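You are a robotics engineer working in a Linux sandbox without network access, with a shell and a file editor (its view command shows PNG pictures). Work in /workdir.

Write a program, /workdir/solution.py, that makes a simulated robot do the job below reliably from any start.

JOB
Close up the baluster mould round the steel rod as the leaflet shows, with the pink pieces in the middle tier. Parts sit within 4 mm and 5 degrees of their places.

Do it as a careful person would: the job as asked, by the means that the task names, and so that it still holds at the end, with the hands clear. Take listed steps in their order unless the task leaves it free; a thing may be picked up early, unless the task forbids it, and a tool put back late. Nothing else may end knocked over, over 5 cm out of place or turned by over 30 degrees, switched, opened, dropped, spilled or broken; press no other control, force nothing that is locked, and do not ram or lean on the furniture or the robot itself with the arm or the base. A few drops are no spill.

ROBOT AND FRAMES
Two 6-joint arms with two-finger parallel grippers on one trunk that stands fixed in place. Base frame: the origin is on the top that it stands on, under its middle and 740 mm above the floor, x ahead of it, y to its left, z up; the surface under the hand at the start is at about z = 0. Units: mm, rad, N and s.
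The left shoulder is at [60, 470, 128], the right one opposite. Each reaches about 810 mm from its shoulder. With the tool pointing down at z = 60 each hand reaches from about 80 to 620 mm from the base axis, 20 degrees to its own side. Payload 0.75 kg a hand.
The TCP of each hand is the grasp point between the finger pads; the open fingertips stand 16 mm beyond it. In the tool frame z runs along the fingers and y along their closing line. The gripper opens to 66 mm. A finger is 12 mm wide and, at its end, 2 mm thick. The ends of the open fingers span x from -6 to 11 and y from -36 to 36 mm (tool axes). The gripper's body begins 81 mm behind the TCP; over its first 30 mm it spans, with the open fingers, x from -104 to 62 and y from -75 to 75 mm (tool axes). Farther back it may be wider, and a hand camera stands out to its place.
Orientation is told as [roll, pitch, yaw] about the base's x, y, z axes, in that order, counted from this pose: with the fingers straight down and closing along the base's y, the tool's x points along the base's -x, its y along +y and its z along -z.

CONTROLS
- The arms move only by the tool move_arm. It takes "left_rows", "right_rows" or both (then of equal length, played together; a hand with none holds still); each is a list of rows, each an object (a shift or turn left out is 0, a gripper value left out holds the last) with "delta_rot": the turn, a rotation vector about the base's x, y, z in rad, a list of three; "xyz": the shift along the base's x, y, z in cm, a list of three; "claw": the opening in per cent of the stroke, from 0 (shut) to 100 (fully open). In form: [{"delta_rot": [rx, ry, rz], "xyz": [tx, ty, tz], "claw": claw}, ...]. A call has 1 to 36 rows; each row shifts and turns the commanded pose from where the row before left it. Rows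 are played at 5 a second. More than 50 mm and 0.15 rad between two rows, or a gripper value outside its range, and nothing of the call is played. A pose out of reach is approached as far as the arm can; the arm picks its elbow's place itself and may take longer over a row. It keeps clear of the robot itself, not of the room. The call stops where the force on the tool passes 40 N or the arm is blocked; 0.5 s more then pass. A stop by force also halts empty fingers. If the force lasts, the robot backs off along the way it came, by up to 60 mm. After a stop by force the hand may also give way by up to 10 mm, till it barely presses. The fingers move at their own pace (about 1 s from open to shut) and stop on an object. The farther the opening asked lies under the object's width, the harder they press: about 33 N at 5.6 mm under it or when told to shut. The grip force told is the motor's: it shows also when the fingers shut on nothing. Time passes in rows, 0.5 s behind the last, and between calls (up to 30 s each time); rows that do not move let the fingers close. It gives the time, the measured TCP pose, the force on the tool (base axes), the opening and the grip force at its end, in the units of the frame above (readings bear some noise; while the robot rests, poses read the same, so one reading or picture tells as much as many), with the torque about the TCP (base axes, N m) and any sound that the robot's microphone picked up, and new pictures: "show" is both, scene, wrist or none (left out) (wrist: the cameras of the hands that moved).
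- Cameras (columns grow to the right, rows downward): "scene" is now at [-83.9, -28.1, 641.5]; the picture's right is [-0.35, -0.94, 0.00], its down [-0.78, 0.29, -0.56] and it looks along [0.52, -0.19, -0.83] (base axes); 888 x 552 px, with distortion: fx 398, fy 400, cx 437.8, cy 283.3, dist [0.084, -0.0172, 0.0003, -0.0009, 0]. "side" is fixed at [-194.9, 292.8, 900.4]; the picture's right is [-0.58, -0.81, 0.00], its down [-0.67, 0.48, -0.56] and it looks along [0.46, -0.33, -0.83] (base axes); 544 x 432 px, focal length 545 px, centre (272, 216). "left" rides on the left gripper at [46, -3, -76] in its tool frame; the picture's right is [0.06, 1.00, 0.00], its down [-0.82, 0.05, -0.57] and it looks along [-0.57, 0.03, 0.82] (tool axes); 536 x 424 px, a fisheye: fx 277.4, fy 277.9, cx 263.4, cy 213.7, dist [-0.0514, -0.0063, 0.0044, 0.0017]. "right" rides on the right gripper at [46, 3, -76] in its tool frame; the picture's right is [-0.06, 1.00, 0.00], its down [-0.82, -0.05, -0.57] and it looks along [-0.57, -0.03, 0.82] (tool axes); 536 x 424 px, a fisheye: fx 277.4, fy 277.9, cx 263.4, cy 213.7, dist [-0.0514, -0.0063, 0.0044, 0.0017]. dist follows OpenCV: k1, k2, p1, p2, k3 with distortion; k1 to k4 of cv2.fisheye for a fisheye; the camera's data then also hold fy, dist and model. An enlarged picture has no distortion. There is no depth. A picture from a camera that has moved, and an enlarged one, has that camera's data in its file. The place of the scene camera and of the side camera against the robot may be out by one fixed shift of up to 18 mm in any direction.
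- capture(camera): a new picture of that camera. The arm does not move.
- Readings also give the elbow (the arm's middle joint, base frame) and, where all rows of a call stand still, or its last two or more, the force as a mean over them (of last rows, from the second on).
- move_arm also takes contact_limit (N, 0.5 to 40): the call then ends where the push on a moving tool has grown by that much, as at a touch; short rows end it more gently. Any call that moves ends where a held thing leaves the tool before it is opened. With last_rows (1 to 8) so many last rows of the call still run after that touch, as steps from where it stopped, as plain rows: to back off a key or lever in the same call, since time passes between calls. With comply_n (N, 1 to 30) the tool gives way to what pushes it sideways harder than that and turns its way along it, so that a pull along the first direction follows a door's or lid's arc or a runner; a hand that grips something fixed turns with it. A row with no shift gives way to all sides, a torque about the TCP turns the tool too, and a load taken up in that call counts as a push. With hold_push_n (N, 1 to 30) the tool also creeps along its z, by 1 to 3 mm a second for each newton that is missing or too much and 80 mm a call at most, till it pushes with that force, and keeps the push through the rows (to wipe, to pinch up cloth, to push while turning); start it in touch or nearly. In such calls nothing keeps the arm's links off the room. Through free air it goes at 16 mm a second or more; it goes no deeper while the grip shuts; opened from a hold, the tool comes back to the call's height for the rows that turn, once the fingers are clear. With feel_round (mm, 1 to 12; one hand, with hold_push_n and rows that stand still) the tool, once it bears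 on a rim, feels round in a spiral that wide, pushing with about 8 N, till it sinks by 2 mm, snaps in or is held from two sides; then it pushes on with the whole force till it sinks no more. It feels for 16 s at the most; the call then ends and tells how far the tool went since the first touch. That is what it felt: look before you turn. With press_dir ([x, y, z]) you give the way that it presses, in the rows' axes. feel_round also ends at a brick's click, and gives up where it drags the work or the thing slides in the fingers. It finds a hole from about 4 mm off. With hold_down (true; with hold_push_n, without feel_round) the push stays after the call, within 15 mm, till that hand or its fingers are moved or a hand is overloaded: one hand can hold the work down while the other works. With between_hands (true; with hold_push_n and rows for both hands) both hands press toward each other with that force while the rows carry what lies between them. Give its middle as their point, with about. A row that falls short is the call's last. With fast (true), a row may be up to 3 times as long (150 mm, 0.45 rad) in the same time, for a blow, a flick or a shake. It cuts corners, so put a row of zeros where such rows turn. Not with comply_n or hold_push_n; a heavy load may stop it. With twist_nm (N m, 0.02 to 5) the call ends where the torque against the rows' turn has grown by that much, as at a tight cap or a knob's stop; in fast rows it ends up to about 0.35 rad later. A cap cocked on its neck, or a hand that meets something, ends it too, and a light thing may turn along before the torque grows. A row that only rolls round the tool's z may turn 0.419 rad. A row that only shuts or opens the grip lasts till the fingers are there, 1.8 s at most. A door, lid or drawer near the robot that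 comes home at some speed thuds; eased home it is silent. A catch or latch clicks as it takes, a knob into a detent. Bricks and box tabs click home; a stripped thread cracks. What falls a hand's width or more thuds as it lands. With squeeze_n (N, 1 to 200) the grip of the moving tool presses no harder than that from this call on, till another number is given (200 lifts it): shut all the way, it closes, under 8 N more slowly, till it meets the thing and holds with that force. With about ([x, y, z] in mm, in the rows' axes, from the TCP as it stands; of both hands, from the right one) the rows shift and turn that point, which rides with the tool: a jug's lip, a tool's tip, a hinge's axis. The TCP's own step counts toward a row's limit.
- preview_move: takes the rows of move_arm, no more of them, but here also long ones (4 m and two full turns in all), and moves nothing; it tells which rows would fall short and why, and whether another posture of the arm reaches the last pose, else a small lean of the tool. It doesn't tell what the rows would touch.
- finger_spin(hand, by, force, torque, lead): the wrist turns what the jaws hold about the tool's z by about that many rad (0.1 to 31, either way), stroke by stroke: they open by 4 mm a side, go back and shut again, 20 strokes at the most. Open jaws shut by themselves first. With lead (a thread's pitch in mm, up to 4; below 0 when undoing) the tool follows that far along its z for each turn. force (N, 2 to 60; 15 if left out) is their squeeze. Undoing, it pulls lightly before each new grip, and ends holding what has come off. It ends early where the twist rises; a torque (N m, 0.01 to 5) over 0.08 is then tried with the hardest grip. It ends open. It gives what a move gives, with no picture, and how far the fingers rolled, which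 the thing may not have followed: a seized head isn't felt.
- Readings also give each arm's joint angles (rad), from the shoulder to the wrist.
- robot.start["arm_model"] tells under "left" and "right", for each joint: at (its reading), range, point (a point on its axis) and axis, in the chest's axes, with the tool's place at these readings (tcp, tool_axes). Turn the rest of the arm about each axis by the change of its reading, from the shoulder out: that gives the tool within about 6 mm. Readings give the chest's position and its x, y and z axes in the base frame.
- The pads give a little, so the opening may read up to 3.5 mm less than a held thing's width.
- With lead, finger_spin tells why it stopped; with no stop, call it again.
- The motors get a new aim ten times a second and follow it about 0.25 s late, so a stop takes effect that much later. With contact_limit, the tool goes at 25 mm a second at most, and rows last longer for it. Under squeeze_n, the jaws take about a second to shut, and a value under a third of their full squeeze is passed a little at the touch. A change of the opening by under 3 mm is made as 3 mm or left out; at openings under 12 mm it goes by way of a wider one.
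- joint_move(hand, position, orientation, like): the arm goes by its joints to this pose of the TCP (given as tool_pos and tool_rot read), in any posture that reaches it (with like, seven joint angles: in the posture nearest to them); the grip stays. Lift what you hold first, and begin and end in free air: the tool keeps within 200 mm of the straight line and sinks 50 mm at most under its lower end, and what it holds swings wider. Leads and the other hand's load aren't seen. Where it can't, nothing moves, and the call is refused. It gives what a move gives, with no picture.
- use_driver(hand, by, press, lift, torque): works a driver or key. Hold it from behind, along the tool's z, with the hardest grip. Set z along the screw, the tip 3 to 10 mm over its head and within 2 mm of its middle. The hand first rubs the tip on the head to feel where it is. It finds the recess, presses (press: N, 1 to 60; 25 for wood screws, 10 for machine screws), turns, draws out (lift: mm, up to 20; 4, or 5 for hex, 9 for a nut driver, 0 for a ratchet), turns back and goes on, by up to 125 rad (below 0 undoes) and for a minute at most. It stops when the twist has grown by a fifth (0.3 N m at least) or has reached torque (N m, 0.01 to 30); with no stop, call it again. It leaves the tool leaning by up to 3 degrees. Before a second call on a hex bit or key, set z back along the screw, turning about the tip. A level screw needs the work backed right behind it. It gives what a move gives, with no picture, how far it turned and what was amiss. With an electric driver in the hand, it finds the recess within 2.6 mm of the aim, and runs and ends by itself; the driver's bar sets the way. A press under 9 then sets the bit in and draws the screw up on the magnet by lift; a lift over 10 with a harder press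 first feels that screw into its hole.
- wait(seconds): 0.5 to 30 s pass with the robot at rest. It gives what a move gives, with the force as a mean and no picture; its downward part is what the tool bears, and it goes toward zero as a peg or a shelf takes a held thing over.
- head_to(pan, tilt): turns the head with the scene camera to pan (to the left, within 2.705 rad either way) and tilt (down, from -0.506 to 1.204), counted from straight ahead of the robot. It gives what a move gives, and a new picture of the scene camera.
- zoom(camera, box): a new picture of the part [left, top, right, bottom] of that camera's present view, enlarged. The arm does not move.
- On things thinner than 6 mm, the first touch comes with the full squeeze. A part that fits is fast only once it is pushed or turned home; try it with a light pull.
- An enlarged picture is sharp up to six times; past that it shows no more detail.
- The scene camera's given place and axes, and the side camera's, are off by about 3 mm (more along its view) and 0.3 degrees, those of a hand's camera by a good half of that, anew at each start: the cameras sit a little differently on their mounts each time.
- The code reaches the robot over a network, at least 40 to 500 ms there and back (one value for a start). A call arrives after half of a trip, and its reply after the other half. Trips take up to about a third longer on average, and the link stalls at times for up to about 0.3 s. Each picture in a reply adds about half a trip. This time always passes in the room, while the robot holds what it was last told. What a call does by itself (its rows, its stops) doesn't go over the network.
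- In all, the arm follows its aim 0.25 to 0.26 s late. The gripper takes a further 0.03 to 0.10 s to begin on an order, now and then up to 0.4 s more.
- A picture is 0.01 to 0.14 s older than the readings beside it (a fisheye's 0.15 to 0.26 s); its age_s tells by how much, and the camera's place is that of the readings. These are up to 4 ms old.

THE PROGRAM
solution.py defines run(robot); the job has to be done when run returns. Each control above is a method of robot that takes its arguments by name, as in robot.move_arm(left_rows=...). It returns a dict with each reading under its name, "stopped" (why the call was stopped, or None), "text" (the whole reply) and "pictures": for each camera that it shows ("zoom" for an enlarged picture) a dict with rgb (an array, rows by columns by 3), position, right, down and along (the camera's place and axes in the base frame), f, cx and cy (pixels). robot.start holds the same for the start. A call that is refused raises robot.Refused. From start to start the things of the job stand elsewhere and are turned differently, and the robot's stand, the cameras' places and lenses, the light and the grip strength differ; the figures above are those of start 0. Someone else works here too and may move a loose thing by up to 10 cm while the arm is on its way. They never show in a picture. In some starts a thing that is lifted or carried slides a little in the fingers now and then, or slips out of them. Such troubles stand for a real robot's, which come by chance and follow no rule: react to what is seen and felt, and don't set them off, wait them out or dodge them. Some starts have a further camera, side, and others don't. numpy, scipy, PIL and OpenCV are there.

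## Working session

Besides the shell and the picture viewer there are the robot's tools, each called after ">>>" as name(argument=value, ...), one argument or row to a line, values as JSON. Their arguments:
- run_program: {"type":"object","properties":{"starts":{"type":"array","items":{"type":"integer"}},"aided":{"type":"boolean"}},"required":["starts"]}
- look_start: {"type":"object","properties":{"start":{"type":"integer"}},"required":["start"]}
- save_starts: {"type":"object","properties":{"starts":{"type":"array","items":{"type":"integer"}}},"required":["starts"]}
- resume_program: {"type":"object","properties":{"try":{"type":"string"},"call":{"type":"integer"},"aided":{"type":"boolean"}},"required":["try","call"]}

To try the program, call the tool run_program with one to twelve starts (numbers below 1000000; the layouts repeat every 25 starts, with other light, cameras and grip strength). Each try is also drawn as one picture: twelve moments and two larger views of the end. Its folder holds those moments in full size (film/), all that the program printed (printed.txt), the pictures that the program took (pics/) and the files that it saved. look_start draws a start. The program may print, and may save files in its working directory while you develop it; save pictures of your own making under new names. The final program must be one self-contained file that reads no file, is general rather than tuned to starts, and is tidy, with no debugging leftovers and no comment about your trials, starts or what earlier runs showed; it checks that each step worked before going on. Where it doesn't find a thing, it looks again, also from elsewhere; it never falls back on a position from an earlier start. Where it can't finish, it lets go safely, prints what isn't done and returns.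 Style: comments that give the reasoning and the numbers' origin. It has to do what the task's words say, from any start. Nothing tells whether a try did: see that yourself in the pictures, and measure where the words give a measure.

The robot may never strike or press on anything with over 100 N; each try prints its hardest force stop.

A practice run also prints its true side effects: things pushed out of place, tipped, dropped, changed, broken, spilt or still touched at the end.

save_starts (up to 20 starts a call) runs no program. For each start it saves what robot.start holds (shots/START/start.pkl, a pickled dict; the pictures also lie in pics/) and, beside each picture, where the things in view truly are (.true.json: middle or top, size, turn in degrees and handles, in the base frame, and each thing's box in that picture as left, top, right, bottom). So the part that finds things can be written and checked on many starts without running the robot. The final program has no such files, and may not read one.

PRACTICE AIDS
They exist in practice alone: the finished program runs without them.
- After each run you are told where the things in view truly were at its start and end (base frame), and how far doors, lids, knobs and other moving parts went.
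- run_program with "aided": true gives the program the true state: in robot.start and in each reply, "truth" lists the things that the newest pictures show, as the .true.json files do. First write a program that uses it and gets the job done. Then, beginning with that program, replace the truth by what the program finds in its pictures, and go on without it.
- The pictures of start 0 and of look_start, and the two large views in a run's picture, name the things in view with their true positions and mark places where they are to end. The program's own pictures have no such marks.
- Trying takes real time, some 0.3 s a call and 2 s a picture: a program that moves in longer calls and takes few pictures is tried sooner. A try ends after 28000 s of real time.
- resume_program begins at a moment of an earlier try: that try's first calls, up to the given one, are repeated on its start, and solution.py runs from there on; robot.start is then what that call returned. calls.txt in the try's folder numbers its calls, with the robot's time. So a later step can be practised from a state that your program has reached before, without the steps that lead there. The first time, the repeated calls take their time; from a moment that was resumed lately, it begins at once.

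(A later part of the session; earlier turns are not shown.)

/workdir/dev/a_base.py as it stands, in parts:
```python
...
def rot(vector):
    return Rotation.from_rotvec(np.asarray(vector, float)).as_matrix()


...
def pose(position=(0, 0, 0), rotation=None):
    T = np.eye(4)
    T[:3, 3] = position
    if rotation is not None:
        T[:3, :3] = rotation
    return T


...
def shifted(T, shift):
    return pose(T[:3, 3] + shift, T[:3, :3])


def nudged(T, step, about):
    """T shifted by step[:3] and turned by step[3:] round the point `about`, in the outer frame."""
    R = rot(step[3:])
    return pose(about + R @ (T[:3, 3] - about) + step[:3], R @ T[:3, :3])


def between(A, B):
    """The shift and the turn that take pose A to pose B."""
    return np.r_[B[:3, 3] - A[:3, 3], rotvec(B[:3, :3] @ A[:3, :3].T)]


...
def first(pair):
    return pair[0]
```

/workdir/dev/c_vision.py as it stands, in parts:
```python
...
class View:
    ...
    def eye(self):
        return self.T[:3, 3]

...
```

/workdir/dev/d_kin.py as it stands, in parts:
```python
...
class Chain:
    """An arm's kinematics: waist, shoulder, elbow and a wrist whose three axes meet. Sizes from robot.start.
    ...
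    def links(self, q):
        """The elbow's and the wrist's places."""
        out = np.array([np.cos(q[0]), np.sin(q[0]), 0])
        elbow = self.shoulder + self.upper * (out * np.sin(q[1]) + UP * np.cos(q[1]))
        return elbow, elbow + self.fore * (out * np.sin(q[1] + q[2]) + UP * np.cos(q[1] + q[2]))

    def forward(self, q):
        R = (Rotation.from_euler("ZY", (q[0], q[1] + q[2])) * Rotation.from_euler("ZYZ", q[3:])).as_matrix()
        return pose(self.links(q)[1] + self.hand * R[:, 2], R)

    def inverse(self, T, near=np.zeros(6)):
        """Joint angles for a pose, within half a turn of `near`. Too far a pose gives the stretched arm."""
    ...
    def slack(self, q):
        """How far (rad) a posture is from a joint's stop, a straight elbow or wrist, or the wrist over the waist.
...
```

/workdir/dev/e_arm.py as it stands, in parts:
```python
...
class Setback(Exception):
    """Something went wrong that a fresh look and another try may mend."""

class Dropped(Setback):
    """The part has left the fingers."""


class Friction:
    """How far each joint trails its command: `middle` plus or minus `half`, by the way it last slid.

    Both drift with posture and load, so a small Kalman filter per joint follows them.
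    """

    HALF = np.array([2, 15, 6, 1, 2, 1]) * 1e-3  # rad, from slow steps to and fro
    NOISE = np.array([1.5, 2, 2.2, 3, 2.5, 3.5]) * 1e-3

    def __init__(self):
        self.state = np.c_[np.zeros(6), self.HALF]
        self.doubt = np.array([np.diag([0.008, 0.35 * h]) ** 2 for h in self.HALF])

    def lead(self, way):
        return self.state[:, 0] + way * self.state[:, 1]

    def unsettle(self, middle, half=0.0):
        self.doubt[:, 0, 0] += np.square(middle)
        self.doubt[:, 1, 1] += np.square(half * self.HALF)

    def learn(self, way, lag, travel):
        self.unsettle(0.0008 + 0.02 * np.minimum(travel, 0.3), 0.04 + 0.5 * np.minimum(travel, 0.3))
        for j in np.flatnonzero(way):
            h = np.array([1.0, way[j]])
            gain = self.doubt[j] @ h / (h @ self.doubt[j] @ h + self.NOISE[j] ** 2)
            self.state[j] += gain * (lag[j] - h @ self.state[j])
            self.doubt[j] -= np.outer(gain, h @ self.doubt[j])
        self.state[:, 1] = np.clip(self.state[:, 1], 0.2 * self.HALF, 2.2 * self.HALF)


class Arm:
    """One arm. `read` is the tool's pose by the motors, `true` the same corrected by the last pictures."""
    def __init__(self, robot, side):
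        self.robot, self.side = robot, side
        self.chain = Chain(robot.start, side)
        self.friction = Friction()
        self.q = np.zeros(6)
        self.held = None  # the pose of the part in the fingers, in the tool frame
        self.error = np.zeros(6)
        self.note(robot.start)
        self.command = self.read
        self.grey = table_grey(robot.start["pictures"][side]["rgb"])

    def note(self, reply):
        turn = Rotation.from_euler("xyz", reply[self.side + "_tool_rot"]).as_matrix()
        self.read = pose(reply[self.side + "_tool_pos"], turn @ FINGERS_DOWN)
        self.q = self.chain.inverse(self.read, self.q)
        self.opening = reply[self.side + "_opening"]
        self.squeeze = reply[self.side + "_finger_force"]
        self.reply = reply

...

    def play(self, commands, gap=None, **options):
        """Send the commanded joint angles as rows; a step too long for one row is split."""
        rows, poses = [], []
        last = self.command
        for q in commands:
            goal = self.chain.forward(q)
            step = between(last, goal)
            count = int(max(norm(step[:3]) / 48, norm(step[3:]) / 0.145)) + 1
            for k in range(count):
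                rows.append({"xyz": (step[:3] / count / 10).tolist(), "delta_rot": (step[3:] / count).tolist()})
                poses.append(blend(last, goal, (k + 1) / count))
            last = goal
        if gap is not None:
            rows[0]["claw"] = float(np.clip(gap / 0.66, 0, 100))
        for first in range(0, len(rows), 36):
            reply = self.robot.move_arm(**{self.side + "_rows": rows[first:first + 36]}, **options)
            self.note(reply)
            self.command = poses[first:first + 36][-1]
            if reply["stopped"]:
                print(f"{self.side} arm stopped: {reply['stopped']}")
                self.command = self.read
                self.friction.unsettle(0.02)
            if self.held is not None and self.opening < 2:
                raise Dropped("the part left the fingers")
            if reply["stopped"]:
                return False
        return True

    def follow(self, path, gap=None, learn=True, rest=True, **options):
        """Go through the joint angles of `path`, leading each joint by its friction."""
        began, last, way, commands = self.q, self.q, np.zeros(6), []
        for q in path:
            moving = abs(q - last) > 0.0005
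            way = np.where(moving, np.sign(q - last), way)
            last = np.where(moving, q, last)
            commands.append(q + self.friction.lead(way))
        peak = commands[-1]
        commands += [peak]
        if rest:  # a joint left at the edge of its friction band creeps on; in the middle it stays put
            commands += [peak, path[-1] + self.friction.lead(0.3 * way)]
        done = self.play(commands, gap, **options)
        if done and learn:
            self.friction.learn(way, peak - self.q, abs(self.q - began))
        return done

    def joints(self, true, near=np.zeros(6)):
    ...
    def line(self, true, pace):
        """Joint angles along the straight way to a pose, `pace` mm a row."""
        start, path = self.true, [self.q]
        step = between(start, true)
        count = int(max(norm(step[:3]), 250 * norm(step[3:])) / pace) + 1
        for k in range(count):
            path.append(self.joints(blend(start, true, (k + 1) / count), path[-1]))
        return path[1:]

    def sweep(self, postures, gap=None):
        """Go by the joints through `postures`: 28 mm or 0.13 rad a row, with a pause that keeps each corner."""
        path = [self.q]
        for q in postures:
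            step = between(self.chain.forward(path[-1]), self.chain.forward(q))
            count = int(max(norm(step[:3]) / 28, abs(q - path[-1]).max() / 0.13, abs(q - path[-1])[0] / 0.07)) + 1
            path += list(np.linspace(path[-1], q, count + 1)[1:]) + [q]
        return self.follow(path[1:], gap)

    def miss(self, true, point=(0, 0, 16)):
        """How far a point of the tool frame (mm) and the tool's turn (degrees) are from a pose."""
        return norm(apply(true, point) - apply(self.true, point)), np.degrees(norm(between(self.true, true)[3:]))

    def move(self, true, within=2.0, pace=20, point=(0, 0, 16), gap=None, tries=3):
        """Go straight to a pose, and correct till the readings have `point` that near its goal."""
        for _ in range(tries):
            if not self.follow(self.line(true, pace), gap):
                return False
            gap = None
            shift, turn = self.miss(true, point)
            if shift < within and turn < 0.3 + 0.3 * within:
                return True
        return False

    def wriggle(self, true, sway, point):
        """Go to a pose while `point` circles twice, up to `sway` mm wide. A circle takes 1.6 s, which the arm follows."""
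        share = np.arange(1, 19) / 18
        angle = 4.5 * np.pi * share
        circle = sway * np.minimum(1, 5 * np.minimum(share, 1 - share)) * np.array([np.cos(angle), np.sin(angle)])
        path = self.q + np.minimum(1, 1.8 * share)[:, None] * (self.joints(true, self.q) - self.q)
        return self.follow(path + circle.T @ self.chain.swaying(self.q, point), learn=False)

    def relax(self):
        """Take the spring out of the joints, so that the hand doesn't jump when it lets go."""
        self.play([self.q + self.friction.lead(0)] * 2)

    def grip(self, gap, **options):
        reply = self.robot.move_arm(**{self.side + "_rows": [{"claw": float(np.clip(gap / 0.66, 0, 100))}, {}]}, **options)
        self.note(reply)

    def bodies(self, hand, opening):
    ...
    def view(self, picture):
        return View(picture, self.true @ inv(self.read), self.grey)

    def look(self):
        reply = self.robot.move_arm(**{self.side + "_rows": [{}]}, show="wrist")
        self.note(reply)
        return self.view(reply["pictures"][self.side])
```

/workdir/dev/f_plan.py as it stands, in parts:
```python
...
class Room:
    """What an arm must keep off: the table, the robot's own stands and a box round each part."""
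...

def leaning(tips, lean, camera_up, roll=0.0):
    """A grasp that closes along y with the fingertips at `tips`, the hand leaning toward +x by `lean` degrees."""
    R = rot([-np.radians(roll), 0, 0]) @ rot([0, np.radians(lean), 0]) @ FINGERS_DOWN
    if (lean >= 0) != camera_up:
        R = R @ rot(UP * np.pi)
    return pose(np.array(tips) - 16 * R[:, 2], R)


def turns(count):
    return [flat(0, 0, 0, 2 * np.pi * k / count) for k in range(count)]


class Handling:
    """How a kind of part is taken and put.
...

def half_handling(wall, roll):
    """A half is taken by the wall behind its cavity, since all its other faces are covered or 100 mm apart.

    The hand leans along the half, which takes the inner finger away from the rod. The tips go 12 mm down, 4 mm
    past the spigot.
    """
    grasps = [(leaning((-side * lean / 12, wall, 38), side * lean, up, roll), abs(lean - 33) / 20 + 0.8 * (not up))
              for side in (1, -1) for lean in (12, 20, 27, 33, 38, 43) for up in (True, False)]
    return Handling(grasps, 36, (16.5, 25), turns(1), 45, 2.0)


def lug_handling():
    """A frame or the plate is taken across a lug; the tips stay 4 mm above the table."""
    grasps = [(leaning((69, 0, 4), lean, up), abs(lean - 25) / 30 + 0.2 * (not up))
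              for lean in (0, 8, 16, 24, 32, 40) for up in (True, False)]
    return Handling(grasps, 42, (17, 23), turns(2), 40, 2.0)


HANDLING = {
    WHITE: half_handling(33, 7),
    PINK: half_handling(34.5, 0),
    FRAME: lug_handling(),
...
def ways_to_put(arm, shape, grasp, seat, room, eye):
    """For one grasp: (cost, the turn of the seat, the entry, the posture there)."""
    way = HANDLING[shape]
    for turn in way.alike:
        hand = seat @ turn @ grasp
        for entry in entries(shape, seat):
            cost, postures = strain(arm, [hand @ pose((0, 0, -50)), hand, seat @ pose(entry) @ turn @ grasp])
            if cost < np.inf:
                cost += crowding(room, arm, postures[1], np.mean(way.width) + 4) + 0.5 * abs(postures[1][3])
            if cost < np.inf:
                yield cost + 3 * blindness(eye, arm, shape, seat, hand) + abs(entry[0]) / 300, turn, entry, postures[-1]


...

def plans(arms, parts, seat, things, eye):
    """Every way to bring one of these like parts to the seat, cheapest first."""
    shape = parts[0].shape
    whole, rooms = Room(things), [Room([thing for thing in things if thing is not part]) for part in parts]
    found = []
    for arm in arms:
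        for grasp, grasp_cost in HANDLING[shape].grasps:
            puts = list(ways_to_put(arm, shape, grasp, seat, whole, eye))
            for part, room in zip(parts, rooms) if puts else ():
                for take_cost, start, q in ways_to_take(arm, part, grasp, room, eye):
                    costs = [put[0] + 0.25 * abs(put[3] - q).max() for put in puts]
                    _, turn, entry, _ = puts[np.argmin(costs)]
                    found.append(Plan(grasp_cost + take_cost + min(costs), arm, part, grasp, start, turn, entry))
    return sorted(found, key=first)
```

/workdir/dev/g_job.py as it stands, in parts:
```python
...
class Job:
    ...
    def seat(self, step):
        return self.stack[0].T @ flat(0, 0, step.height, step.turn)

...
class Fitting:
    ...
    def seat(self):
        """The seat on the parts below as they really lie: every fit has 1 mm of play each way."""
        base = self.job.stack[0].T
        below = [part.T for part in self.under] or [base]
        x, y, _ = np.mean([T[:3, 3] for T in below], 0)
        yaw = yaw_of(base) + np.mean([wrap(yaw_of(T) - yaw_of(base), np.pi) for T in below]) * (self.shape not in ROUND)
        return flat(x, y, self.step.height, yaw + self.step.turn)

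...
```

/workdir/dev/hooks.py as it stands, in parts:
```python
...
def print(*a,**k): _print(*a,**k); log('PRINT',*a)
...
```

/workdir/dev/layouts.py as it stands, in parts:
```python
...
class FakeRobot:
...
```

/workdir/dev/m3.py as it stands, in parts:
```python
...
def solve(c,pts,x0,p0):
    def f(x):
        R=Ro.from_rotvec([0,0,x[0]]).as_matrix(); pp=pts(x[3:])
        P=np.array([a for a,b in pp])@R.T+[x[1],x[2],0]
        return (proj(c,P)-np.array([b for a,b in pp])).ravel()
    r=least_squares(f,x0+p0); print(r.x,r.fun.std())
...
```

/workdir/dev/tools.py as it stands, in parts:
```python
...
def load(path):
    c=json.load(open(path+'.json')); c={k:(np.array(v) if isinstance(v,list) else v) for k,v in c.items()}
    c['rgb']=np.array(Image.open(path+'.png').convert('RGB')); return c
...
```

View /workdir/start0/pics/000_scene.png

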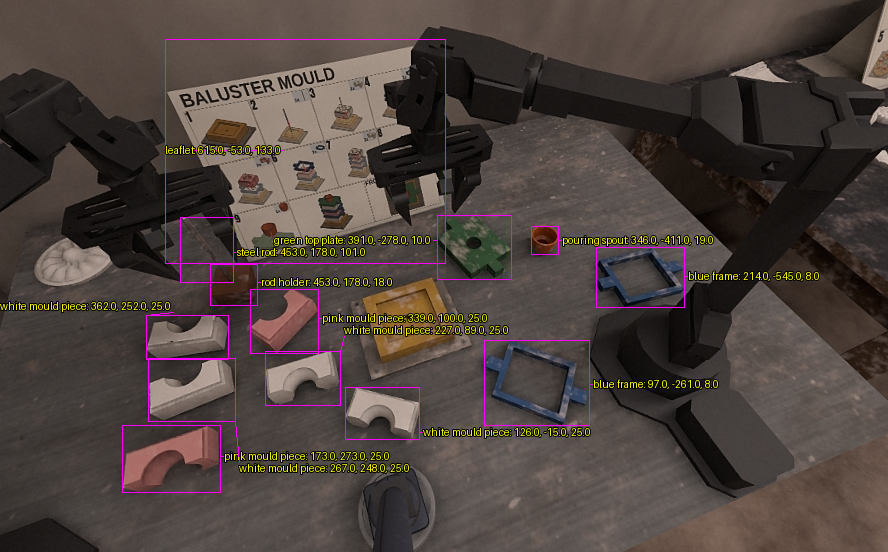

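```bash
cd /workdir && cat > /tmp/g1.py <<'E'
exec(open('/workdir/dev/idlib.txt').read())
np.set_printoptions(precision=1,suppress=True,linewidth=200)
D=[]
for run in sorted(glob.glob('runs/009*')+glob.glob('runs/010*')):
    n=int(run.split('start')[1]); r=FakeRobot(n)
    for side in('left','right'):
        arm=Arm(r,side); ch=arm.chain; i=int(side=='right'); prev=arm.q; 
        for k,name,args,rep,cmds in recs(run+'/rec.pkl'):
            rows=args.get(side+'_rows')
            if rows is None: continue
            cmd=cmds[i]; qs=[]
            for row in rows:
                cmd=nudged(cmd,np.r_[np.array(row.get('xyz',[0,0,0]))*10,row.get('delta_rot',[0,0,0])],cmd[:3,3]); qs.append(ch.inverse(cmd))
            arm.note(rep); q=ch.inverse(arm.read)
            if len(qs)>=4 and len(qs)!=21 and not rep['stopped'] and 'reach' not in rep['text'] and abs(qs[-2]-qs[-3]).max()<1e-6:
                way=np.sign(np.round(qs[-2]-qs[-1],6)); lag=qs[-2]-q
                held=rep[side+'_finger_force']>10
                if abs(lag).max()<0.15: D.append(dict(run=run,side=side,q=q,way=way,lag=lag,held=held,op=rep[side+'_opening'],trav=abs(q-prev),T=arm.read,ch=ch))
            prev=q
pickle.dump([{k:v for k,v in d.items() if k!='ch'} for d in D],open('/tmp/g.pkl','wb'))
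def feats(d,j):
    q=d['q']; ch=d['ch']
    def Z(q): e,w=ch.links(q); T=ch.forward(q); return np.array([e[2],w[2],T[2,3],T[2,0]*100])
    g=(Z(q+1e-5*np.eye(6)[j])-Z(q))/1e-5/300
    return np.r_[1,d['way'][j],g,g[2]*d['held']]
for j in range(6):
  print('joint',j)
  for run in sorted({d['run'] for d in D}):
    for side in('left','right'):
        S=[d for d in D if d['run']==run and d['side']==side and d['way'][j]!=0 and d['trav'][j]>0.02]
        if len(S)<22 or j in(0,3,5): continue
        X=np.array([feats(d,j) for d in S]); y=np.array([d['lag'][j] for d in S])*1e3
        c=np.linalg.solve(X.T@X+0.05*np.eye(X.shape[1]),X.T@y); c0=np.linalg.lstsq(X[:,:2],y,rcond=None)[0]
        print(' ',run[5:],side,len(S),c,'res %.1f'%np.std(y-X@c),'plain',c0,'%.1f'%np.std(y-X[:,:2]@c0))
  S=[d for d in D if d['way'][j]!=0 and d['trav'][j]>0.02]
  X=np.array([feats(d,j) for d in S]); y=np.array([d['lag'][j] for d in S])*1e3
  c=np.linalg.solve(X.T@X+0.05*np.eye(X.shape[1]),X.T@y); c0=np.linalg.lstsq(X[:,:2],y,rcond=None)[0]
  print('  ALL',len(S),c,'res %.1f'%np.std(y-X@c),'plain',c0,'%.1f'%np.std(y-X[:,:2]@c0))
E
python3 /tmp/g1.py
```

```text
joint 0
  ALL 119 [ 0.5 -0.4  0.   0.  -0.  -0.  -0. ] res 8.7 plain [ 0.5 -0.4] 8.7
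joint 1
  010_start4 left 43 [ 70.6  14.3 -46.7  63.   14.7   8.3   0.6] res 5.2 plain [-11.8  16. ] 17.9
  010_start4 right 25 [  2.7  17.1 -18.9  12.    5.8  37.9   6. ] res 5.6 plain [-18.   18.6] 15.7
  ALL 180 [115.3  16.4 -98.7 119.7   4.8  18.5   1.9] res 8.7 plain [-8.8 17.2] 18.8
joint 2
  010_start4 left 44 [-33.6   6.7   0.  -49.2  -6.3 -47.5   1.7] res 8.7 plain [20.3  2.5] 14.1
  010_start4 right 25 [-39.7   6.4   0.  -19.7 -32.3  -9.3 -10.7] res 8.4 plain [15.1  5.6] 18.0
  ALL 176 [ -81.3    6.     0.  -108.     5.8  -41.9    0.7] res 9.8 plain [11.3  2.9] 15.7
joint 3
  ALL 125 [  2.3   0.3   0.    0.   72.6  95.4 -14.8] res 22.1 plain [-5.9  5.8] 34.3
joint 4
  010_start4 left 45 [-23.6   0.8   0.    0.   14.8  66.6  14.1] res 6.2 plain [-27.2  -5.9] 15.3
  010_start4 right 24 [-21.    3.    0.    0.   23.3  52.3  18.8] res 5.2 plain [-19.9   3.1] 19.9
  ALL 190 [-24.2   2.2   0.    0.  -21.6  69.2  20.1] res 12.2 plain [-22.2   0.5] 18.4
joint 5
  ALL 149 [ 11.2   3.2   0.    0.   -0.  164.4   0. ] res 32.7 plain [9.9 2.3] 33.8
```

```bash
cd /workdir && cat > /tmp/g2.py <<'E'
exec(open('/workdir/dev/idlib.txt').read())
np.set_printoptions(precision=1,suppress=True,linewidth=200)
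D=pickle.load(open('/tmp/g.pkl','rb')); CH={s:Chain(FakeRobot(4).start,s) for s in('left','right')}
def feats(d,j):
    q=d['q']; ch=CH[d['side']]
    def Z(q): e,w=ch.links(q); T=ch.forward(q); return np.array([e[2]/100,(w[2]-e[2])/100,T[2,2],T[2,0],T[2,3]/100*d['held']])
    g=(Z(q+1e-5*np.eye(6)[j])-Z(q))/1e-5
    return np.r_[d['way'][j],g]
def rob(X,y):
    w=np.ones(len(y))
    for _ in range(20):
        c=np.linalg.solve((X.T*w)@X+0.02*np.eye(X.shape[1]),(X.T*w)@y); r=y-X@c; s=1.48*np.median(abs(r)); w=1/(1+(r/(2.5*s))**2)
    return c,s
for j in range(1,6):
  print('joint',j,' way upper fore toolz toolx load')
  for run in sorted({d['run'] for d in D}):
    for side in('left','right'):
        S=[d for d in D if d['run']==run and d['side']==side and d['way'][j]!=0 and d['trav'][j]>0.02]
        if len(S)<11: continue
        X=np.array([feats(d,j) for d in S]); y=np.array([d['lag'][j] for d in S])*1e3
        c,s=rob(X,y); print(' ',run[5:],side,len(S),c,'res %.1f'%s)
  S=[d for d in D if d['way'][j]!=0 and d['trav'][j]>0.02]
  X=np.array([feats(d,j) for d in S]); y=np.array([d['lag'][j] for d in S])*1e3
  c,s=rob(X,y); print('  ALL',len(S),c,'res %.1f'%s,'plain %.1f'%rob(np.c_[X[:,0],X[:,0]*0+1],y)[1])
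E
python3 /tmp/g2.py
```

```text
joint 1  way upper fore toolz toolx load
  009_start1 right 18 [ 21.1   6.3   2.1 -16.9   8.5  -0.3] res 2.2
  009_start12 right 15 [18.8 -5.8  3.8 -5.2 30.7 -1. ] res 1.1
  009_start8 right 13 [21.8  9.9  0.9 -6.   6.7 -0.6] res 2.0
  010_start10 left 18 [19.4 20.8 -4.8  7.7 -7.7 -0.6] res 12.6
  010_start4 left 43 [15.5 13.3 -1.2  2.7  1.6  1.3] res 10.1
  010_start4 right 25 [17.  -2.7  6.5 -9.5 19.4  1.9] res 6.3
  ALL 180 [19.3  8.2 -0.3  4.4  5.7  1.3] res 10.4 plain 19.7
joint 2  way upper fore toolz toolx load
  009_start1 right 13 [  3.7   0.   -5.7  37.8 -18.3   1.6] res 3.0
  009_start12 right 19 [  3.9   0.   -5.8 -20.4 -20.3   2.1] res 1.4
  010_start10 left 19 [ 5.2  0.  -4.3 12.4 -7.5  0.3] res 15.5
  010_start4 left 44 [  5.8   0.   -5.8  -0.9 -15.    0. ] res 7.9
  010_start4 right 25 [  6.3   0.   -2.6 -34.2   0.6  -3.7] res 9.0
  010_start8 left 12 [ 4.6  0.   0.8 49.4  2.8 -1.3] res 1.5
  ALL 176 [  4.7   0.   -4.3  -2.9 -11.8  -0.2] res 13.6 plain 15.1
joint 3  way upper fore toolz toolx load
  010_start1 left 11 [-0.8  0.   0.  60.7 64.8 -1.7] res 2.2
  010_start10 left 12 [ 5.8  0.   0.  23.5 33.4  6.9] res 14.7
  010_start4 left 36 [ 4.   0.   0.  22.1 46.9  7.7] res 15.5
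  010_start4 right 18 [ 0.3  0.   0.  62.7  8.5  0.1] res 5.5
  ALL 125 [-0.2  0.   0.  35.4 32.1 -1.5] res 14.1 plain 33.8
joint 4  way upper fore toolz toolx load
  009_start1 right 19 [ 8.   0.   0.  39.2 28.1 -1.5] res 23.3
  009_start12 right 18 [   8.3    0.     0.  -115.5   51.1    0.1] res 24.2
  009_start8 right 13 [  1.5   0.    0.  119.3  11.4  26.5] res 4.4
  010_start1 left 12 [ 18.7   0.    0.  -99.1   7.6 118.2] res 23.1
  010_start10 left 20 [ 21.2   0.    0.  -16.4  15.9 -17.3] res 27.8
  010_start4 left 45 [  2.    0.    0.  -43.3  31.9  43.9] res 24.6
  010_start4 right 24 [ 6.8  0.   0.  50.1 -1.6 29.3] res 20.4
  010_start8 left 12 [  5.8   0.    0.  -50.   17.9 -18.1] res 10.1
  ALL 190 [  7.1   0.    0.  -12.3  13.5  20.3] res 29.5 plain 21.4
joint 5  way upper fore toolz toolx load
  010_start1 left 11 [-23.5   0.    0.   -0.  -76.8   0. ] res 56.4
  010_start10 left 17 [  11.8    0.     0.     0.  -147.6   -0. ] res 25.9
  010_start4 left 42 [ 6.6  0.   0.   0.   9.4 -0. ] res 54.4
  010_start4 right 18 [  4.4   0.    0.   -0.  120.1   0. ] res 11.5
  010_start8 left 13 [-3.5  0.   0.   0.  37.8 -0. ] res 25.3
  ALL 149 [ 3.   0.   0.  -0.  38.6 -0. ] res 33.5 plain 29.2
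```

```bash
cd /workdir && cat > /tmp/g3.py <<'E'
exec(open('/workdir/dev/idlib.txt').read())
np.set_printoptions(precision=0,suppress=True,linewidth=200)
D=pickle.load(open('/tmp/g.pkl','rb')); CH={s:Chain(FakeRobot(4).start,s) for s in('left','right')}
for d in D:
    if d['run'].endswith('010_start4') and d['side']=='left' and d['trav'].max()>0.3:
        ch=CH['left']; A=ch.forward(d['q']); B=ch.forward(d['q']+d['lag']); e=between(A,B)
        print(np.round(d['q'],1).tolist(),int(d['held']),'lag',d['lag']*1e3,'w',d['way'][1:3],'cart',e[:3],e[3:]*1e3,'tool',A[:3,:3].T@e[3:]*1e3)
E
python3 /tmp/g3.py
```

```text
[0.0, -0.2, 1.6, -0.0, 1.7, 0.0] 0 lag [  0. -11.  12.   3.  -4.  -0.] w [-1.  1.] cart [-3.  1. -1.] [ 3. -3.  1.] tool [-3. -3. -1.]
[-0.0, 0.8, 0.9, -0.6, 1.8, 2.0] 0 lag [ -9.  -7.   7.  10. -27.  13.] w [ 1. -1.] cart [ 2. -3. -1.] [  8. -30.  -4.] tool [-15.  21.  17.]
[-0.0, -0.2, 1.6, 0.0, 1.7, -0.0] 0 lag [  6.   9.   3.   2. -12.   7.] w [ 1. -1.] cart [ 3.  2. -3.] [ 2. -0. -1.] tool [-2. -0.  1.]
[0.2, 0.0, 2.1, -0.6, 1.3, -0.9] 0 lag [ 12.  23.  15. -22. -13.  29.] w [1. 1.] cart [ 0. -0. -7.] [-21.   7.   6.] tool [ 2. 22. -8.]
[-1.2, 0.4, 1.6, -0.2, 0.6, -2.7] 1 lag [  2.  -6.  18. -34. -55.  33.] w [ 1. -1.] cart [ 1. -4.  3.] [-45. -11.  -1.] tool [ 8. 46.  1.]
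[0.0, -0.2, 1.6, -0.0, 1.7, 0.0] 0 lag [-1. 10. -3.  4. -8.  3.] w [ 1. -1.] cart [ 4.  0. -2.] [ 4. -1. -3.] tool [-3. -1.  3.]
[0.0, -0.1, 2.2, -0.6, 1.3, -1.1] 0 lag [ 20.  19.  25. -26. -19.  46.] w [1. 1.] cart [-1.  0. -8.] [-24.   4.   5.] tool [ 3. 24. -3.]
[-1.0, 0.7, 1.0, 0.1, 1.0, -2.5] 1 lag [  9. -19.  35. -18. -49.  18.] w [1. 1.] cart [2. 1. 2.] [-32.  -9. -10.] tool [12. 32.  1.]
[-0.4, 0.4, 1.6, -0.6, 0.9, -1.9] 0 lag [ 12.   4.   8. -40. -23.  41.] w [ 1. -1.] cart [ 5.  0. -1.] [-27. -16.   7.] tool [11. 30.  0.]
[-1.0, 0.6, 1.1, -0.6, 1.4, -2.6] 1 lag [  6. -14.  29. -25. -43.  24.] w [ 1. -1.] cart [ 2. -2.  1.] [-39.  -3.  13.] tool [ 0. 41.  6.]
[0.0, -0.2, 1.6, -0.0, 1.7, 0.0] 0 lag [-1.  3.  6.  2. -9.  2.] w [ 1. -1.] cart [ 1.  0. -2.] [ 2.  0. -2.] tool [-1.  0.  3.]
[-0.5, 0.0, 2.1, -0.7, 0.9, -1.9] 0 lag [  8.   9.  27. -48. -25.  54.] w [1. 1.] cart [-1. -1. -7.] [-22.  -0.   3.] tool [-4. 22. -1.]
[-0.8, 0.7, 0.9, -0.6, 1.3, -2.3] 1 lag [ -3. -48.  56. -27. -50.  29.] w [-1.  1.] cart [-6. -0. 11.] [-48. -22.   2.] tool [17. 45. 20.]
[0.2, 0.2, 1.9, -0.7, 1.2, -1.1] 0 lag [ 11.   9.  27. -30. -11.  38.] w [1. 1.] cart [-3. -1. -7.] [-24.   1.   1.] tool [ 1. 23. -4.]
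[-1.2, 0.3, 1.4, -0.1, 0.9, -2.7] 1 lag [  8. -14.  22. -26. -50.  29.] w [ 1. -1.] cart [ 2. -2.  4.] [-45. -10.  -6.] tool [ 5. 46.  5.]
```

```bash
cd /workdir && cat > /tmp/g4.py <<'E'
exec(open('/workdir/dev/idlib.txt').read())
np.set_printoptions(precision=1,suppress=True,linewidth=200)
D=pickle.load(open('/tmp/g.pkl','rb')); CH={s:Chain(FakeRobot(4).start,s) for s in('left','right')}
keys=sorted({(d['run'],d['side']) for d in D})
def G(d):
    q=d['q']; ch=CH[d['side']]
    def Z(q): e,w=ch.links(q); T=ch.forward(q); return np.array([e[2]/100,(w[2]-e[2])/100,T[2,2],T[2,0],T[2,3]/100*d['held']])
    g=np.array([(Z(q+1e-5*e)-Z(q))/1e-5 for e in np.eye(6)]); T=ch.forward(q)
    J=np.stack([between(T,ch.forward(q+e*1e-5))/1e-5 for e in np.eye(6)],1)
    M=np.eye(6); M[3:,3:]=T[:3,:3]; M[:3,:3]*=1000
    return g,np.linalg.solve(J,M)
X=[];y=[];JJ=[];K=[]
for d in D:
    g,Ji=G(d); k=keys.index((d['run'],d['side']))
    for j in range(6):
        if d['way'][j]==0 or d['trav'][j]<0.02: continue
        x=np.zeros(36+6*len(keys)); x[6*j:6*j+6]=np.r_[d['way'][j],g[j]]; x[36+6*k:42+6*k]=-Ji[j]
        X.append(x); y.append(d['lag'][j]*1e3); JJ.append(j); K.append(k)
X=np.array(X);y=np.array(y);JJ=np.array(JJ);K=np.array(K)
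w=np.ones(len(y))
for _ in range(30):
    c=np.linalg.solve((X.T*w)@X+0.02*np.eye(X.shape[1]),(X.T*w)@y); r=y-X@c; s=1.48*np.median(abs(r)); w=1/(1+(r/(2.5*s))**2)
print('way upper fore toolz toolx load'); print(c[:36].reshape(6,6))
for k,key in enumerate(keys):
    n=int(key[0].split('start')[1]); st=FakeRobot(n).start
    print(key[0][5:],key[1],(K==k).sum(),c[36+6*k:42+6*k],'res',np.array([1.48*np.median(abs(r[(K==k)&(JJ==j)])) if ((K==k)&(JJ==j)).any() else 0 for j in range(6)]),st[key[1]+'_tool_pos'],st[key[1]+'_tool_rot'])
E
python3 /tmp/g4.py
```

```text
way upper fore toolz toolx load
[[ 2.5  0.   0.  -0.  -0.  -0. ]
 [17.1  5.9  4.7  3.9 -0.   0.3]
 [ 6.   0.   1.9  1.5 -1.   0.2]
 [ 1.3  0.   0.   8.9  0.9  1.8]
 [ 2.8  0.   0.  -0.7  0.9  2.4]
 [ 1.1  0.   0.   0.  -4.  -0. ]]
009_start1 left 6 [ -5.    2.9  11.3  17.6 -20.1  -1.5] res [0.1 0.7 0.7 0.5 0.6 0. ] [282.1, 67.9, 270.7] [0.014, 0.007, -0.002]
009_start1 right 74 [ -1.3  -0.5   7.8 -15.6 -13.6  -2.6] res [1.9 5.8 4.8 1.8 3.9 0.8] [319.2, -153.5, 278.7] [-0.009, 0.007, 0.0]
009_start12 left 5 [ 0.6  2.7  2.1  1.2 -4.9 -4.5] res [0.2 0.2 0.2 0.  0.1 0.1] [296.2, 296.3, 303.1] [0.005, 0.007, 0.0]
009_start12 right 67 [ -2.1  -1.5  11.5 -23.1 -11.1  -2.7] res [2.8 3.8 2.5 1.7 1.7 1.5] [290.3, -11.7, 234.0] [-0.014, 0.005, 0.0]
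009_start4 left 23 [ -1.5  -0.    7.7   1.3 -19.6  -2. ] res [2.6 4.5 7.  5.2 4.  4.6] [432.0, 388.7, 236.2] [0.003, 0.012, -0.002]
009_start4 right 21 [ -1.1   0.7   6.6   1.1 -18.8  -0.6] res [2.7 0.5 3.5 3.9 6.4 1.6] [396.0, -470.3, 204.5] [-0.002, 0.011, 0.003]
009_start8 left 5 [ -2.6   3.2   6.3   0.6 -20.8  -1.6] res [0.1 0.7 0.7 0.  0.6 0. ] [320.9, 269.1, 285.9] [0.007, 0.007, 0.0]
009_start8 right 58 [  0.4   0.3   5.8  -0.2 -16.7   2.1] res [0.9 7.4 3.5 3.2 2.1 4.2] [395.9, -470.0, 205.4] [-0.002, 0.007, 0.004]
010_start1 left 63 [ -0.3   2.5   9.2  21.3 -10.5  -3.1] res [1.7 6.3 3.8 3.3 2.9 3.9] [282.1, 67.9, 270.7] [0.014, 0.007, -0.002]
010_start1 right 49 [ -0.7  -0.9   6.4 -18.2 -15.3   2.9] res [1.9 6.9 2.4 3.5 2.2 2.6] [319.2, -153.5, 278.7] [-0.009, 0.007, 0.0]
010_start10 left 102 [ -0.4   0.9   8.   17.8 -14.4   0.4] res [1.2 4.9 4.4 4.7 2.3 3.2] [326.9, 136.7, 235.7] [0.009, 0.009, -0.002]
010_start10 right 33 [ -0.6  -0.6   8.2 -16.4 -14.1  -1.4] res [ 2.9 11.2  3.7  7.4  3.6  1.2] [322.0, -148.5, 236.4] [-0.009, 0.007, 0.0]
010_start4 left 243 [  0.3  -0.    6.8   2.  -19.9  -1.9] res [2.4 5.9 6.4 3.4 3.3 5.1] [432.0, 388.7, 236.2] [0.003, 0.012, -0.002]
010_start4 right 126 [  1.1  -0.5   6.3  -1.  -18.1  -1.6] res [3.7 7.2 5.1 3.3 4.9 4.4] [396.0, -470.3, 204.5] [-0.002, 0.011, 0.003]
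010_start8 left 61 [ -1.4   0.6   4.5  11.5 -12.6  -1.4] res [1.4 5.4 2.8 3.3 1.7 2.8] [320.9, 269.1, 285.9] [0.007, 0.007, 0.0]
010_start8 right 3 [ -1.   -0.2   6.5  -0.2 -19.4   0. ] res [0.  0.6 0.6 0.  0.6 0. ] [395.9, -470.0, 205.4] [-0.002, 0.007, 0.004]
```

```bash
cd /workdir && cat > /tmp/g5.py <<'E'
exec(open('/workdir/dev/idlib.txt').read())
np.set_printoptions(precision=1,suppress=True,linewidth=200)
D=pickle.load(open('/tmp/g.pkl','rb')); CH={s:Chain(FakeRobot(4).start,s) for s in('left','right')}
Q0={}
def JM(ch,q):
    T=ch.forward(q); J=np.stack([between(T,ch.forward(q+e*1e-5))/1e-5 for e in np.eye(6)],1)
    M=np.eye(6); M[3:,3:]=T[:3,:3]; return np.linalg.solve(J,M)
def F(ch,q,mode):
    # 6 x nparams
    gz=np.array([(ch.forward(q+1e-5*e)[2,2]-ch.forward(q)[2,2])/1e-5 for e in np.eye(6)])
    A=np.zeros((6,7)); A[1,0]=np.sin(q[1]); A[1,1]=np.sin(q[1]+q[2]); A[2,2]=np.sin(q[1]+q[2])
    if mode: A[1,3]=gz[1]; A[2,4]=gz[2]; A[3,5]=gz[3]; A[4,6]=gz[4]
    return A
for mode in (0,1):
  X=[];y=[];JJ=[]
  for d in D:
    n=int(d['run'].split('start')[1]); ch=CH[d['side']]
    if (n,d['side']) not in Q0: Q0[n,d['side']]=Arm(FakeRobot(n),d['side']).q
    q0=Q0[n,d['side']]; A=F(ch,d['q'],mode)-JM(ch,d['q'])@np.linalg.solve(JM(ch,q0),F(ch,q0,mode))
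    for j in range(6):
        if d['way'][j]==0 or d['trav'][j]<0.02: continue
        X.append(np.r_[np.eye(6)[j]*d['way'][j],A[j]]); y.append(d['lag'][j]*1e3); JJ.append(j)
  X=np.array(X);y=np.array(y);JJ=np.array(JJ); w=np.ones(len(y))
  for _ in range(30):
    c=np.linalg.solve((X.T*w)@X+0.002*np.eye(X.shape[1]),(X.T*w)@y); r=y-X@c; s=1.48*np.median(abs(r)); w=1/(1+(r/(2.5*s))**2)
  print(c,np.array([1.48*np.median(abs(r[JJ==j])) for j in range(6)]))
E
python3 /tmp/g5.py
```

```text
[  2.6  14.3   5.6   2.3   2.3   1.3 -14.3  -9.1  -7.6   0.    0.    0.    0. ] [2.3 8.9 5.4 5.2 4.  4.6]
[  2.5  15.3   5.6   1.3   2.5   1.3 -14.7  -8.6  -7.6  14.3  -2.3  10.7   3.9] [2.4 8.5 5.2 3.4 3.4 4.3]
```

```bash
cd /workdir && grep -n "STOCK\|PRINT\|PICK\|travel" runs/010_start1/log.txt | cut -c1-420 | head -24; sed -n 60,135p runs/010_start1/calls.txt | cut -c1-110 | awk 'NR%1==0' | head -80
```

```text
1:[18 t14] STOCK leaflet [ 566.  -137.6   -0. ] -90 | rod holder [537.3 152.1  -0. ] 19 | white half [152.6  95.5  -0. ] -99 | white half [229.6  86.4   0.1] -87 | white half [369.3 259.3   0.3] 93 | white half [450.7 216.1   0.2] 91 | pink half [395.7  95.6   0. ] 127 | pink half [240.9 258.9   0.2] -73 | frame [ 325.1 -500.5   -0.2] 52 | frame [ 101.2 -172.9    0.2] 99 | top plate [ 474.3 -277.7    0.3] 86 | spout 
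2:[18 t14] PICK rod left lean50d cost1.7 [537.3 152.1   6. ] r[-0.1 -0.1 78.6] entry (0, 0, 58)
3:[19 t31]   travel left miss [ -3.8  -3.5 -12.6] q [-0.21, 0.92, 0.86, -0.86, 1.48, 1.68]
14:[36 t55]   travel left miss [ 0.2 -0.4 -3.5] q [-0.92, 0.97, 0.69, -0.83, 1.23, 1.38]
24:[51 t79] PICK white half left lean34u cost2.5 [152.6  95.5  -0. ] r[  0.    0.1 -98.6] entry (-45, 48, 38)
25:[52 t87]   travel left miss [ 0.4  3.8 10.1] q [-1.0, 0.07, 2.01, -0.58, 0.75, 4.21]
31:[63 t104] PRINT far half of tier 1: the white half isn't where it was
34:[68 t114]   travel left miss [ -44.1 -292.1 -135.9] q [-0.71, 0.11, 1.86, -0.52, 1.03, 3.22]
35:[122 t114] STOCK leaflet [ 566.  -137.6   -0. ] -90 | rod holder [536.2 152.1  -0.1] 19 | white half [229.6  86.4   0.1] -87 | pink half [395.7  95.6   0. ] 127 | pink half [240.9 258.9   0.3] -73 | frame [ 325.1 -500.5   -0.2] 52 | frame [ 101.2 -172.9    0.2] 99 | top plate [ 474.2 -277.7    0.4] 86 | spout [ 558.3 -522.3   -0.3] -0 | white half [146.7  81.9  -0. ] -93 | white half [369.4 263.    0.6] 93 | base 
36:[124 t147]   travel left miss [ -50.2 -271.3 -145.5] q [-0.63, 0.06, 1.98, -0.65, 1.0, 3.22]
37:[124 t147] PICK white half right lean34u cost2.1 [146.7  81.9  -0. ] r[  0.    0.1 -92.7] entry (0, 48, 38)
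38:[126 t156]   travel right miss [-9.2 -1.6 -8.8] q [1.25, 0.5, 1.49, 0.38, 0.69, 2.67]
48:[141 t179]   travel right miss [ 2.6  2.3 -0.8] q [0.59, 0.55, 1.36, 0.67, 1.05, 1.99]
58:[157 t210]   travel right miss [ 2.3  4.8 -0.4] q [-0.02, -0.14, 1.56, 0.06, 1.73, -0.06]
59:[157 t210] PICK white half left lean34u cost2.7 [369.4 263.    0.6] r[ 0.1 -0.3 93.4] entry (0, 48, 38)
60:[159 t218]   travel left miss [ 11.4 -72.3 -60. ] q [-0.59, 0.18, 2.16, -0.68, 0.43, 3.22]
62:[161 t219] PRINT near half of tier 1: the white half isn't where it was
65:[166 t226]   travel left miss [  15.8 -241.3 -230.1] q [-0.6, 0.18, 2.18, -0.71, 0.38, 3.22]
66:[217 t226] STOCK leaflet [ 566.  -137.6   -0. ] -90 | rod holder [536.1 152.1  -0.1] 19 | white half [229.6  86.4   0. ] -87 | pink half [395.7  95.6  -0. ] 127 | frame [ 325.1 -500.4   -0.2] 52 | frame [ 101.1 -172.9    0.2] 99 | top plate [ 474.1 -277.7    0.4] 86 | spout [ 558.2 -522.2   -0.4] -0 | white half [450.5 216.1   0.2] 91 | pink half [231.2 261.4   0.1] -82 | base [325.8 -92.7   0. ] -90 | rod [327.2 
67:[217 t226] PICK white half left lean34u cost2.7 [450.5 216.1   0.2] r[ 0.  -0.1 91.1] entry (0, 48, 38)
68:[219 t258] PRINT left arm stopped: stopped in row 12 (left hand): the force on the tool passed its limit at 40 N (the readings are from after the stop); the commanded pose is now the measured one
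69:[219 t258] PRINT near half of tier 1: the left arm met something on its way
72:[223 t264]   travel left miss [-130.5  -97.1   37.4] q [0.55, -0.45, 2.07, -1.07, 2.15, 3.23]
73:[234 t264] STOCK leaflet [ 566.  -137.6   -0. ] -90 | rod holder [536.1 152.1  -0.1] 19 | white half [229.6  86.4   0. ] -87 | pink half [395.7  95.6  -0. ] 127 | frame [ 325.1 -500.5   -0.2] 52 | frame [ 101.1 -172.9    0.3] 99 | top plate [ 474.1 -277.7    0.5] 86 | spout [ 558.3 -522.3   -0.5] -0 | white half [450.4 216.1   0.2] 91 | pink half [230.5 261.5   0.1] -83 | white half [337.5 339.    0.1] 43 | base [
60 102.0 s move_arm
61 103.6 s move_arm
62 104.4 s move_arm
63 104.6 s zoom
64 106.5 s move_arm
65 107.7 s move_arm
66 110.3 s move_arm
67 113.4 s move_arm
68 114.2 s move_arm
69 114.3 s zoom
70 114.5 s zoom
71 114.7 s zoom
72 115.0 s zoom
73 115.2 s zoom
74 115.4 s zoom
75 115.6 s zoom
76 115.8 s zoom
77 116.0 s zoom
78 116.2 s zoom
79 116.4 s zoom
80 116.6 s capture
81 118.0 s zoom
82 118.4 s zoom
83 118.8 s zoom
84 119.2 s zoom
85 119.8 s zoom
86 120.2 s zoom
87 120.6 s zoom
88 121.3 s zoom
89 121.7 s zoom
90 122.1 s zoom
91 122.5 s zoom
92 124.2 s head_to
93 125.1 s zoom
94 125.5 s zoom
95 125.9 s zoom
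96 126.3 s zoom
97 126.7 s zoom
98 127.1 s zoom
99 127.5 s zoom
100 127.9 s zoom
101 128.3 s zoom
102 128.7 s zoom
103 130.8 s head_to
104 131.8 s zoom
105 132.2 s zoom
106 132.6 s zoom
107 133.1 s zoom
108 133.5 s zoom
109 133.9 s zoom
110 134.3 s zoom
111 134.7 s zoom
112 135.2 s zoom
113 136.9 s head_to
114 138.0 s zoom
115 138.3 s zoom
116 138.7 s zoom
117 139.1 s zoom
118 139.6 s zoom
119 140.0 s zoom
120 140.4 s zoom
121 140.8 s zoom
122 141.2 s zoom
123 145.7 s move_arm
124 146.6 s move_arm
125 147.8 s head_to
126 155.7 s move_arm
127 156.5 s move_arm
128 156.7 s zoom
129 159.2 s move_arm
130 160.0 s move_arm
131 160.2 s zoom
132 162.4 s move_arm
133 163.8 s move_arm
134 164.6 s move_arm
135 164.8 s zoom
```

```bash
cd /workdir && rm -rf dev_old && cp -r dev dev_old && python3 - <<'E'
import re
def sub(path,old,new,count=1):
    s=open(path).read(); assert s.count(old)>=1,(path,old[:50]); open(path,'w').write(s.replace(old,new,count))
p='dev/e_arm.py'
sub(p,'''    """How far each joint trails its command: `middle` plus or minus `half`, by the way it last slid.

    Both drift with posture and load, so a small Kalman filter per joint follows them.
    """

    HALF = np.array([2, 15, 6, 1, 2, 1]) * 1e-3  # rad, from slow steps to and fro''','''    """How far each joint trails its command beyond its sag: `middle` plus or minus `half`, by the way it last slid.

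    Both drift with posture and load, so a small Kalman filter per joint follows them.
    """

    HALF = np.array([2.5, 15, 6, 1.5, 2, 1]) * 1e-3  # rad, from slow steps to and fro''')
sub(p,'''class Friction:''','''def sag(q):
    """What shoulder and elbow must be led by (rad) to bear the arm's weight; a fit to commands and readings."""
    upper, fore = np.sin(q[1]), np.sin(q[1] + q[2])
    return np.array([0, -14 * upper - 9 * fore, -8 * fore, 0, 0, 0]) * 1e-3


class Friction:''')
sub(p,'''        self.q = np.zeros(6)
        self.held = None  # the pose of the part in the fingers, in the tool frame
        self.error = np.zeros(6)
        self.note(robot.start)
        self.command = self.read
''','''        self.held = None  # the pose of the part in the fingers, in the tool frame
        self.width = 0  # the opening when it was gripped
        self.error = np.zeros(6)
        self.note(robot.start)
        self.command = self.chain.forward(self.q + sag(self.q))
''')
sub(p,'''        self.q = self.chain.inverse(self.read, self.q)
''','''        self.q = self.chain.inverse(self.read)
''')
sub(p,'''        for first in range(0, len(rows), 36):
            reply = self.robot.move_arm(**{self.side + "_rows": rows[first:first + 36]}, **options)
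            self.note(reply)
            self.command = poses[first:first + 36][-1]
            if reply["stopped"]:
                print(f"{self.side} arm stopped: {reply['stopped']}")
                self.command = self.read
                self.friction.unsettle(0.02)
            if self.held is not None and self.opening < 2:
                raise Dropped("the part left the fingers")
            if reply["stopped"]:
                return False
        return True

    def follow(self, path, gap=None, learn=True, rest=True, **options):
        """Go through the joint angles of `path`, leading each joint by its friction."""
        began, last, way, commands = self.q, self.q, np.zeros(6), []
        for q in path:
            moving = abs(q - last) > 0.0005
            way = np.where(moving, np.sign(q - last), way)
            last = np.where(moving, q, last)
            commands.append(q + self.friction.lead(way))
        peak = commands[-1]
        commands += [peak]
        if rest:  # a joint left at the edge of its friction band creeps on; in the middle it stays put
            commands += [peak, path[-1] + self.friction.lead(0.3 * way)]
        done = self.play(commands, gap, **options)
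        if done and learn:
            self.friction.learn(way, peak - self.q, abs(self.q - began))
        return done
''','''        for at in range(0, len(rows), 36):
            self.command = poses[at:at + 36][-1]
            self.send(rows[at:at + 36])

    def send(self, rows, **options):
        """One call. A stop, or fingers that have closed farther on their part, end what was planned."""
        reply = self.robot.move_arm(**{self.side + "_rows": rows}, **options)
        self.note(reply)
        if reply["stopped"]:  # the robot then takes the measured pose for the commanded one
            self.command = self.read
        if self.held is not None and self.opening < 0.7 * self.width:
            self.held = None
            raise Setback("it left the fingers")
        if reply["stopped"]:
            raise Setback(reply["stopped"])
        return reply

    def led(self, q, way):
        return q + sag(q) + self.friction.lead(way)

    def follow(self, path, gap=None, learn=True):
        """Go through the joint angles of `path`, leading each joint by its sag and friction."""
        began, last, way, commands = self.q, self.q, np.zeros(6), []
        for q in path:
            moving = abs(q - last) > 0.0005
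            way = np.where(moving, np.sign(q - last), way)
            last = np.where(moving, q, last)
            commands.append(self.led(q, way))
        peak = commands[-1]
        # A joint left at the edge of its friction band creeps on; nearer the middle it stays put.
        self.play(commands + [peak, peak, self.led(path[-1], 0.3 * way)], gap)
        if learn:
            self.friction.learn(way, peak - sag(self.q) - self.q, abs(self.q - began))
''')
sub(p,'''    def play(self, commands, gap=None, **options):''','''    def play(self, commands, gap=None):''')
sub(p,'''        return self.follow(path[1:], gap)
''','''        self.follow(path[1:], gap)
        if abs(self.q - postures[-1]).max() > 0.15:
            raise Setback(f"the {self.side} arm fell short of its goal")
''')
sub(p,'''    def move(self, true, within=2.0, pace=20, point=(0, 0, 16), gap=None, tries=3):
        """Go straight to a pose, and correct till the readings have `point` that near its goal."""
        for _ in range(tries):
            if not self.follow(self.line(true, pace), gap):
                return False
            gap = None
            shift, turn = self.miss(true, point)
            if shift < within and turn < 0.3 + 0.3 * within:
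                return True
        return False
''','''    def move(self, true, within=2.0, pace=20, point=(0, 0, 16), tries=3):
        """Go straight to a pose, and correct till the readings have `point` that near its goal."""
        for _ in range(tries):
            self.follow(self.line(true, pace))
            shift, turn = self.miss(true, point)
            if shift > 25:  # friction leaves 15 mm at the most
                raise Setback(f"something holds the {self.side} arm back")
            if shift < within and turn < 0.3 + 0.3 * within:
                return
''')
sub(p,'''        return self.follow(path + circle.T''','''        self.follow(path + circle.T''')
sub(p,'''        self.play([self.q + self.friction.lead(0)] * 2)

    def grip(self, gap, **options):
        reply = self.robot.move_arm(**{self.side + "_rows": [{"claw": float(np.clip(gap / 0.66, 0, 100))}, {}]}, **options)
        self.note(reply)
''','''        self.play([self.led(self.q, 0)] * 2)

    def grip(self, gap):
        self.send([{"claw": claw(gap)}, {}])
''')
sub(p,'''float(np.clip(gap / 0.66, 0, 100))''','claw(gap)')
sub(p,'''class Dropped(Setback):
    """The part has left the fingers."""
''','''def claw(gap):
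    return float(np.clip(gap / 0.66, 0, 100))
''')
sub(p,'''        reply = self.robot.move_arm(**{self.side + "_rows": [{}]}, show="wrist")
        self.note(reply)
        return self.view(reply["pictures"][self.side])
''','''        return self.view(self.send([{}], show="wrist")["pictures"][self.side])
''')
sub(p,'''        self.squeeze = reply[self.side + "_finger_force"]
''','')
sub(p,'''        return path[1:]
''','''        if min(map(self.chain.slack, path[1:])) < min(self.chain.slack(self.q), 0) - 0.02:
            raise Setback(f"the {self.side} arm can't reach there")
        return path[1:]
''')

p='dev/f_plan.py'
s=open(p).read()
a=s.index('def half_handling'); b=s.index('def lug_handling')
s=s[:a]+'''def half_handling():
    """A half is taken at one end, between its parting face and its back: no other flat faces fit the fingers.

    The tips go to the middle of what the cavity leaves of the parting face, 6 mm below the spigot.
    """
    grasps = [(leaning((side * (41 - lean / 40), 22, 36), side * lean, up), abs(lean - 28) / 20 + 0.8 * (not up))
              for side in (1, -1) for lean in (4, 12, 20, 28, 36, 44) for up in (True, False)]
    return Handling(grasps, 60, (40, 47), turns(1), 45, 2.0)


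'''+s[b:]
s=s.replace("WHITE: half_handling(33, 7)","WHITE: half_handling()").replace("PINK: half_handling(34.5, 0)","PINK: half_handling()")
s=s.replace('''def leaning(tips, lean, camera_up, roll=0.0):''','''def leaning(tips, lean, camera_up):''').replace("rot([-np.radians(roll), 0, 0]) @ rot([0, np.radians(lean), 0])","rot([0, np.radians(lean), 0])")
s=s.replace('''def plans(arms, parts, seat, things, eye):
    """Every way to bring one of these like parts to the seat, cheapest first."""
    shape = parts[0].shape
    whole, rooms = Room(things), [''','''def plans(arms, parts, seat, things, eye, mates=()):
    """Every way to bring one of these like parts to the seat, cheapest first. A finger may brush its `mates` there."""
    shape = parts[0].shape
    whole = Room([thing for thing in things if thing not in mates])
    rooms = [''')
s=s.replace("seat @ pose(entry) @ turn @ grasp])","shifted(hand, seat[:3, :3] @ entry)])")
open(p,'w').write(s)
E
grep -n "entry" dev/f_plan.py
```

```text
138:# seat's frame to that count. `entry` is where the part arrives, as a shift in the seat's frame.
139:Plan = namedtuple("Plan", "cost arm part grasp start turn entry")
177:    """For one grasp: (cost, the turn of the seat, the entry, the posture there)."""
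181:        for entry in entries(shape, seat):
182:            cost, postures = strain(arm, [hand @ pose((0, 0, -50)), hand, shifted(hand, seat[:3, :3] @ entry)])
186:                yield cost + 3 * blindness(eye, arm, shape, seat, hand) + abs(entry[0]) / 300, turn, entry, postures[-1]
214:                    _, turn, entry, _ = puts[np.argmin(costs)]
215:                    found.append(Plan(grasp_cost + take_cost + min(costs), arm, part, grasp, start, turn, entry))
```

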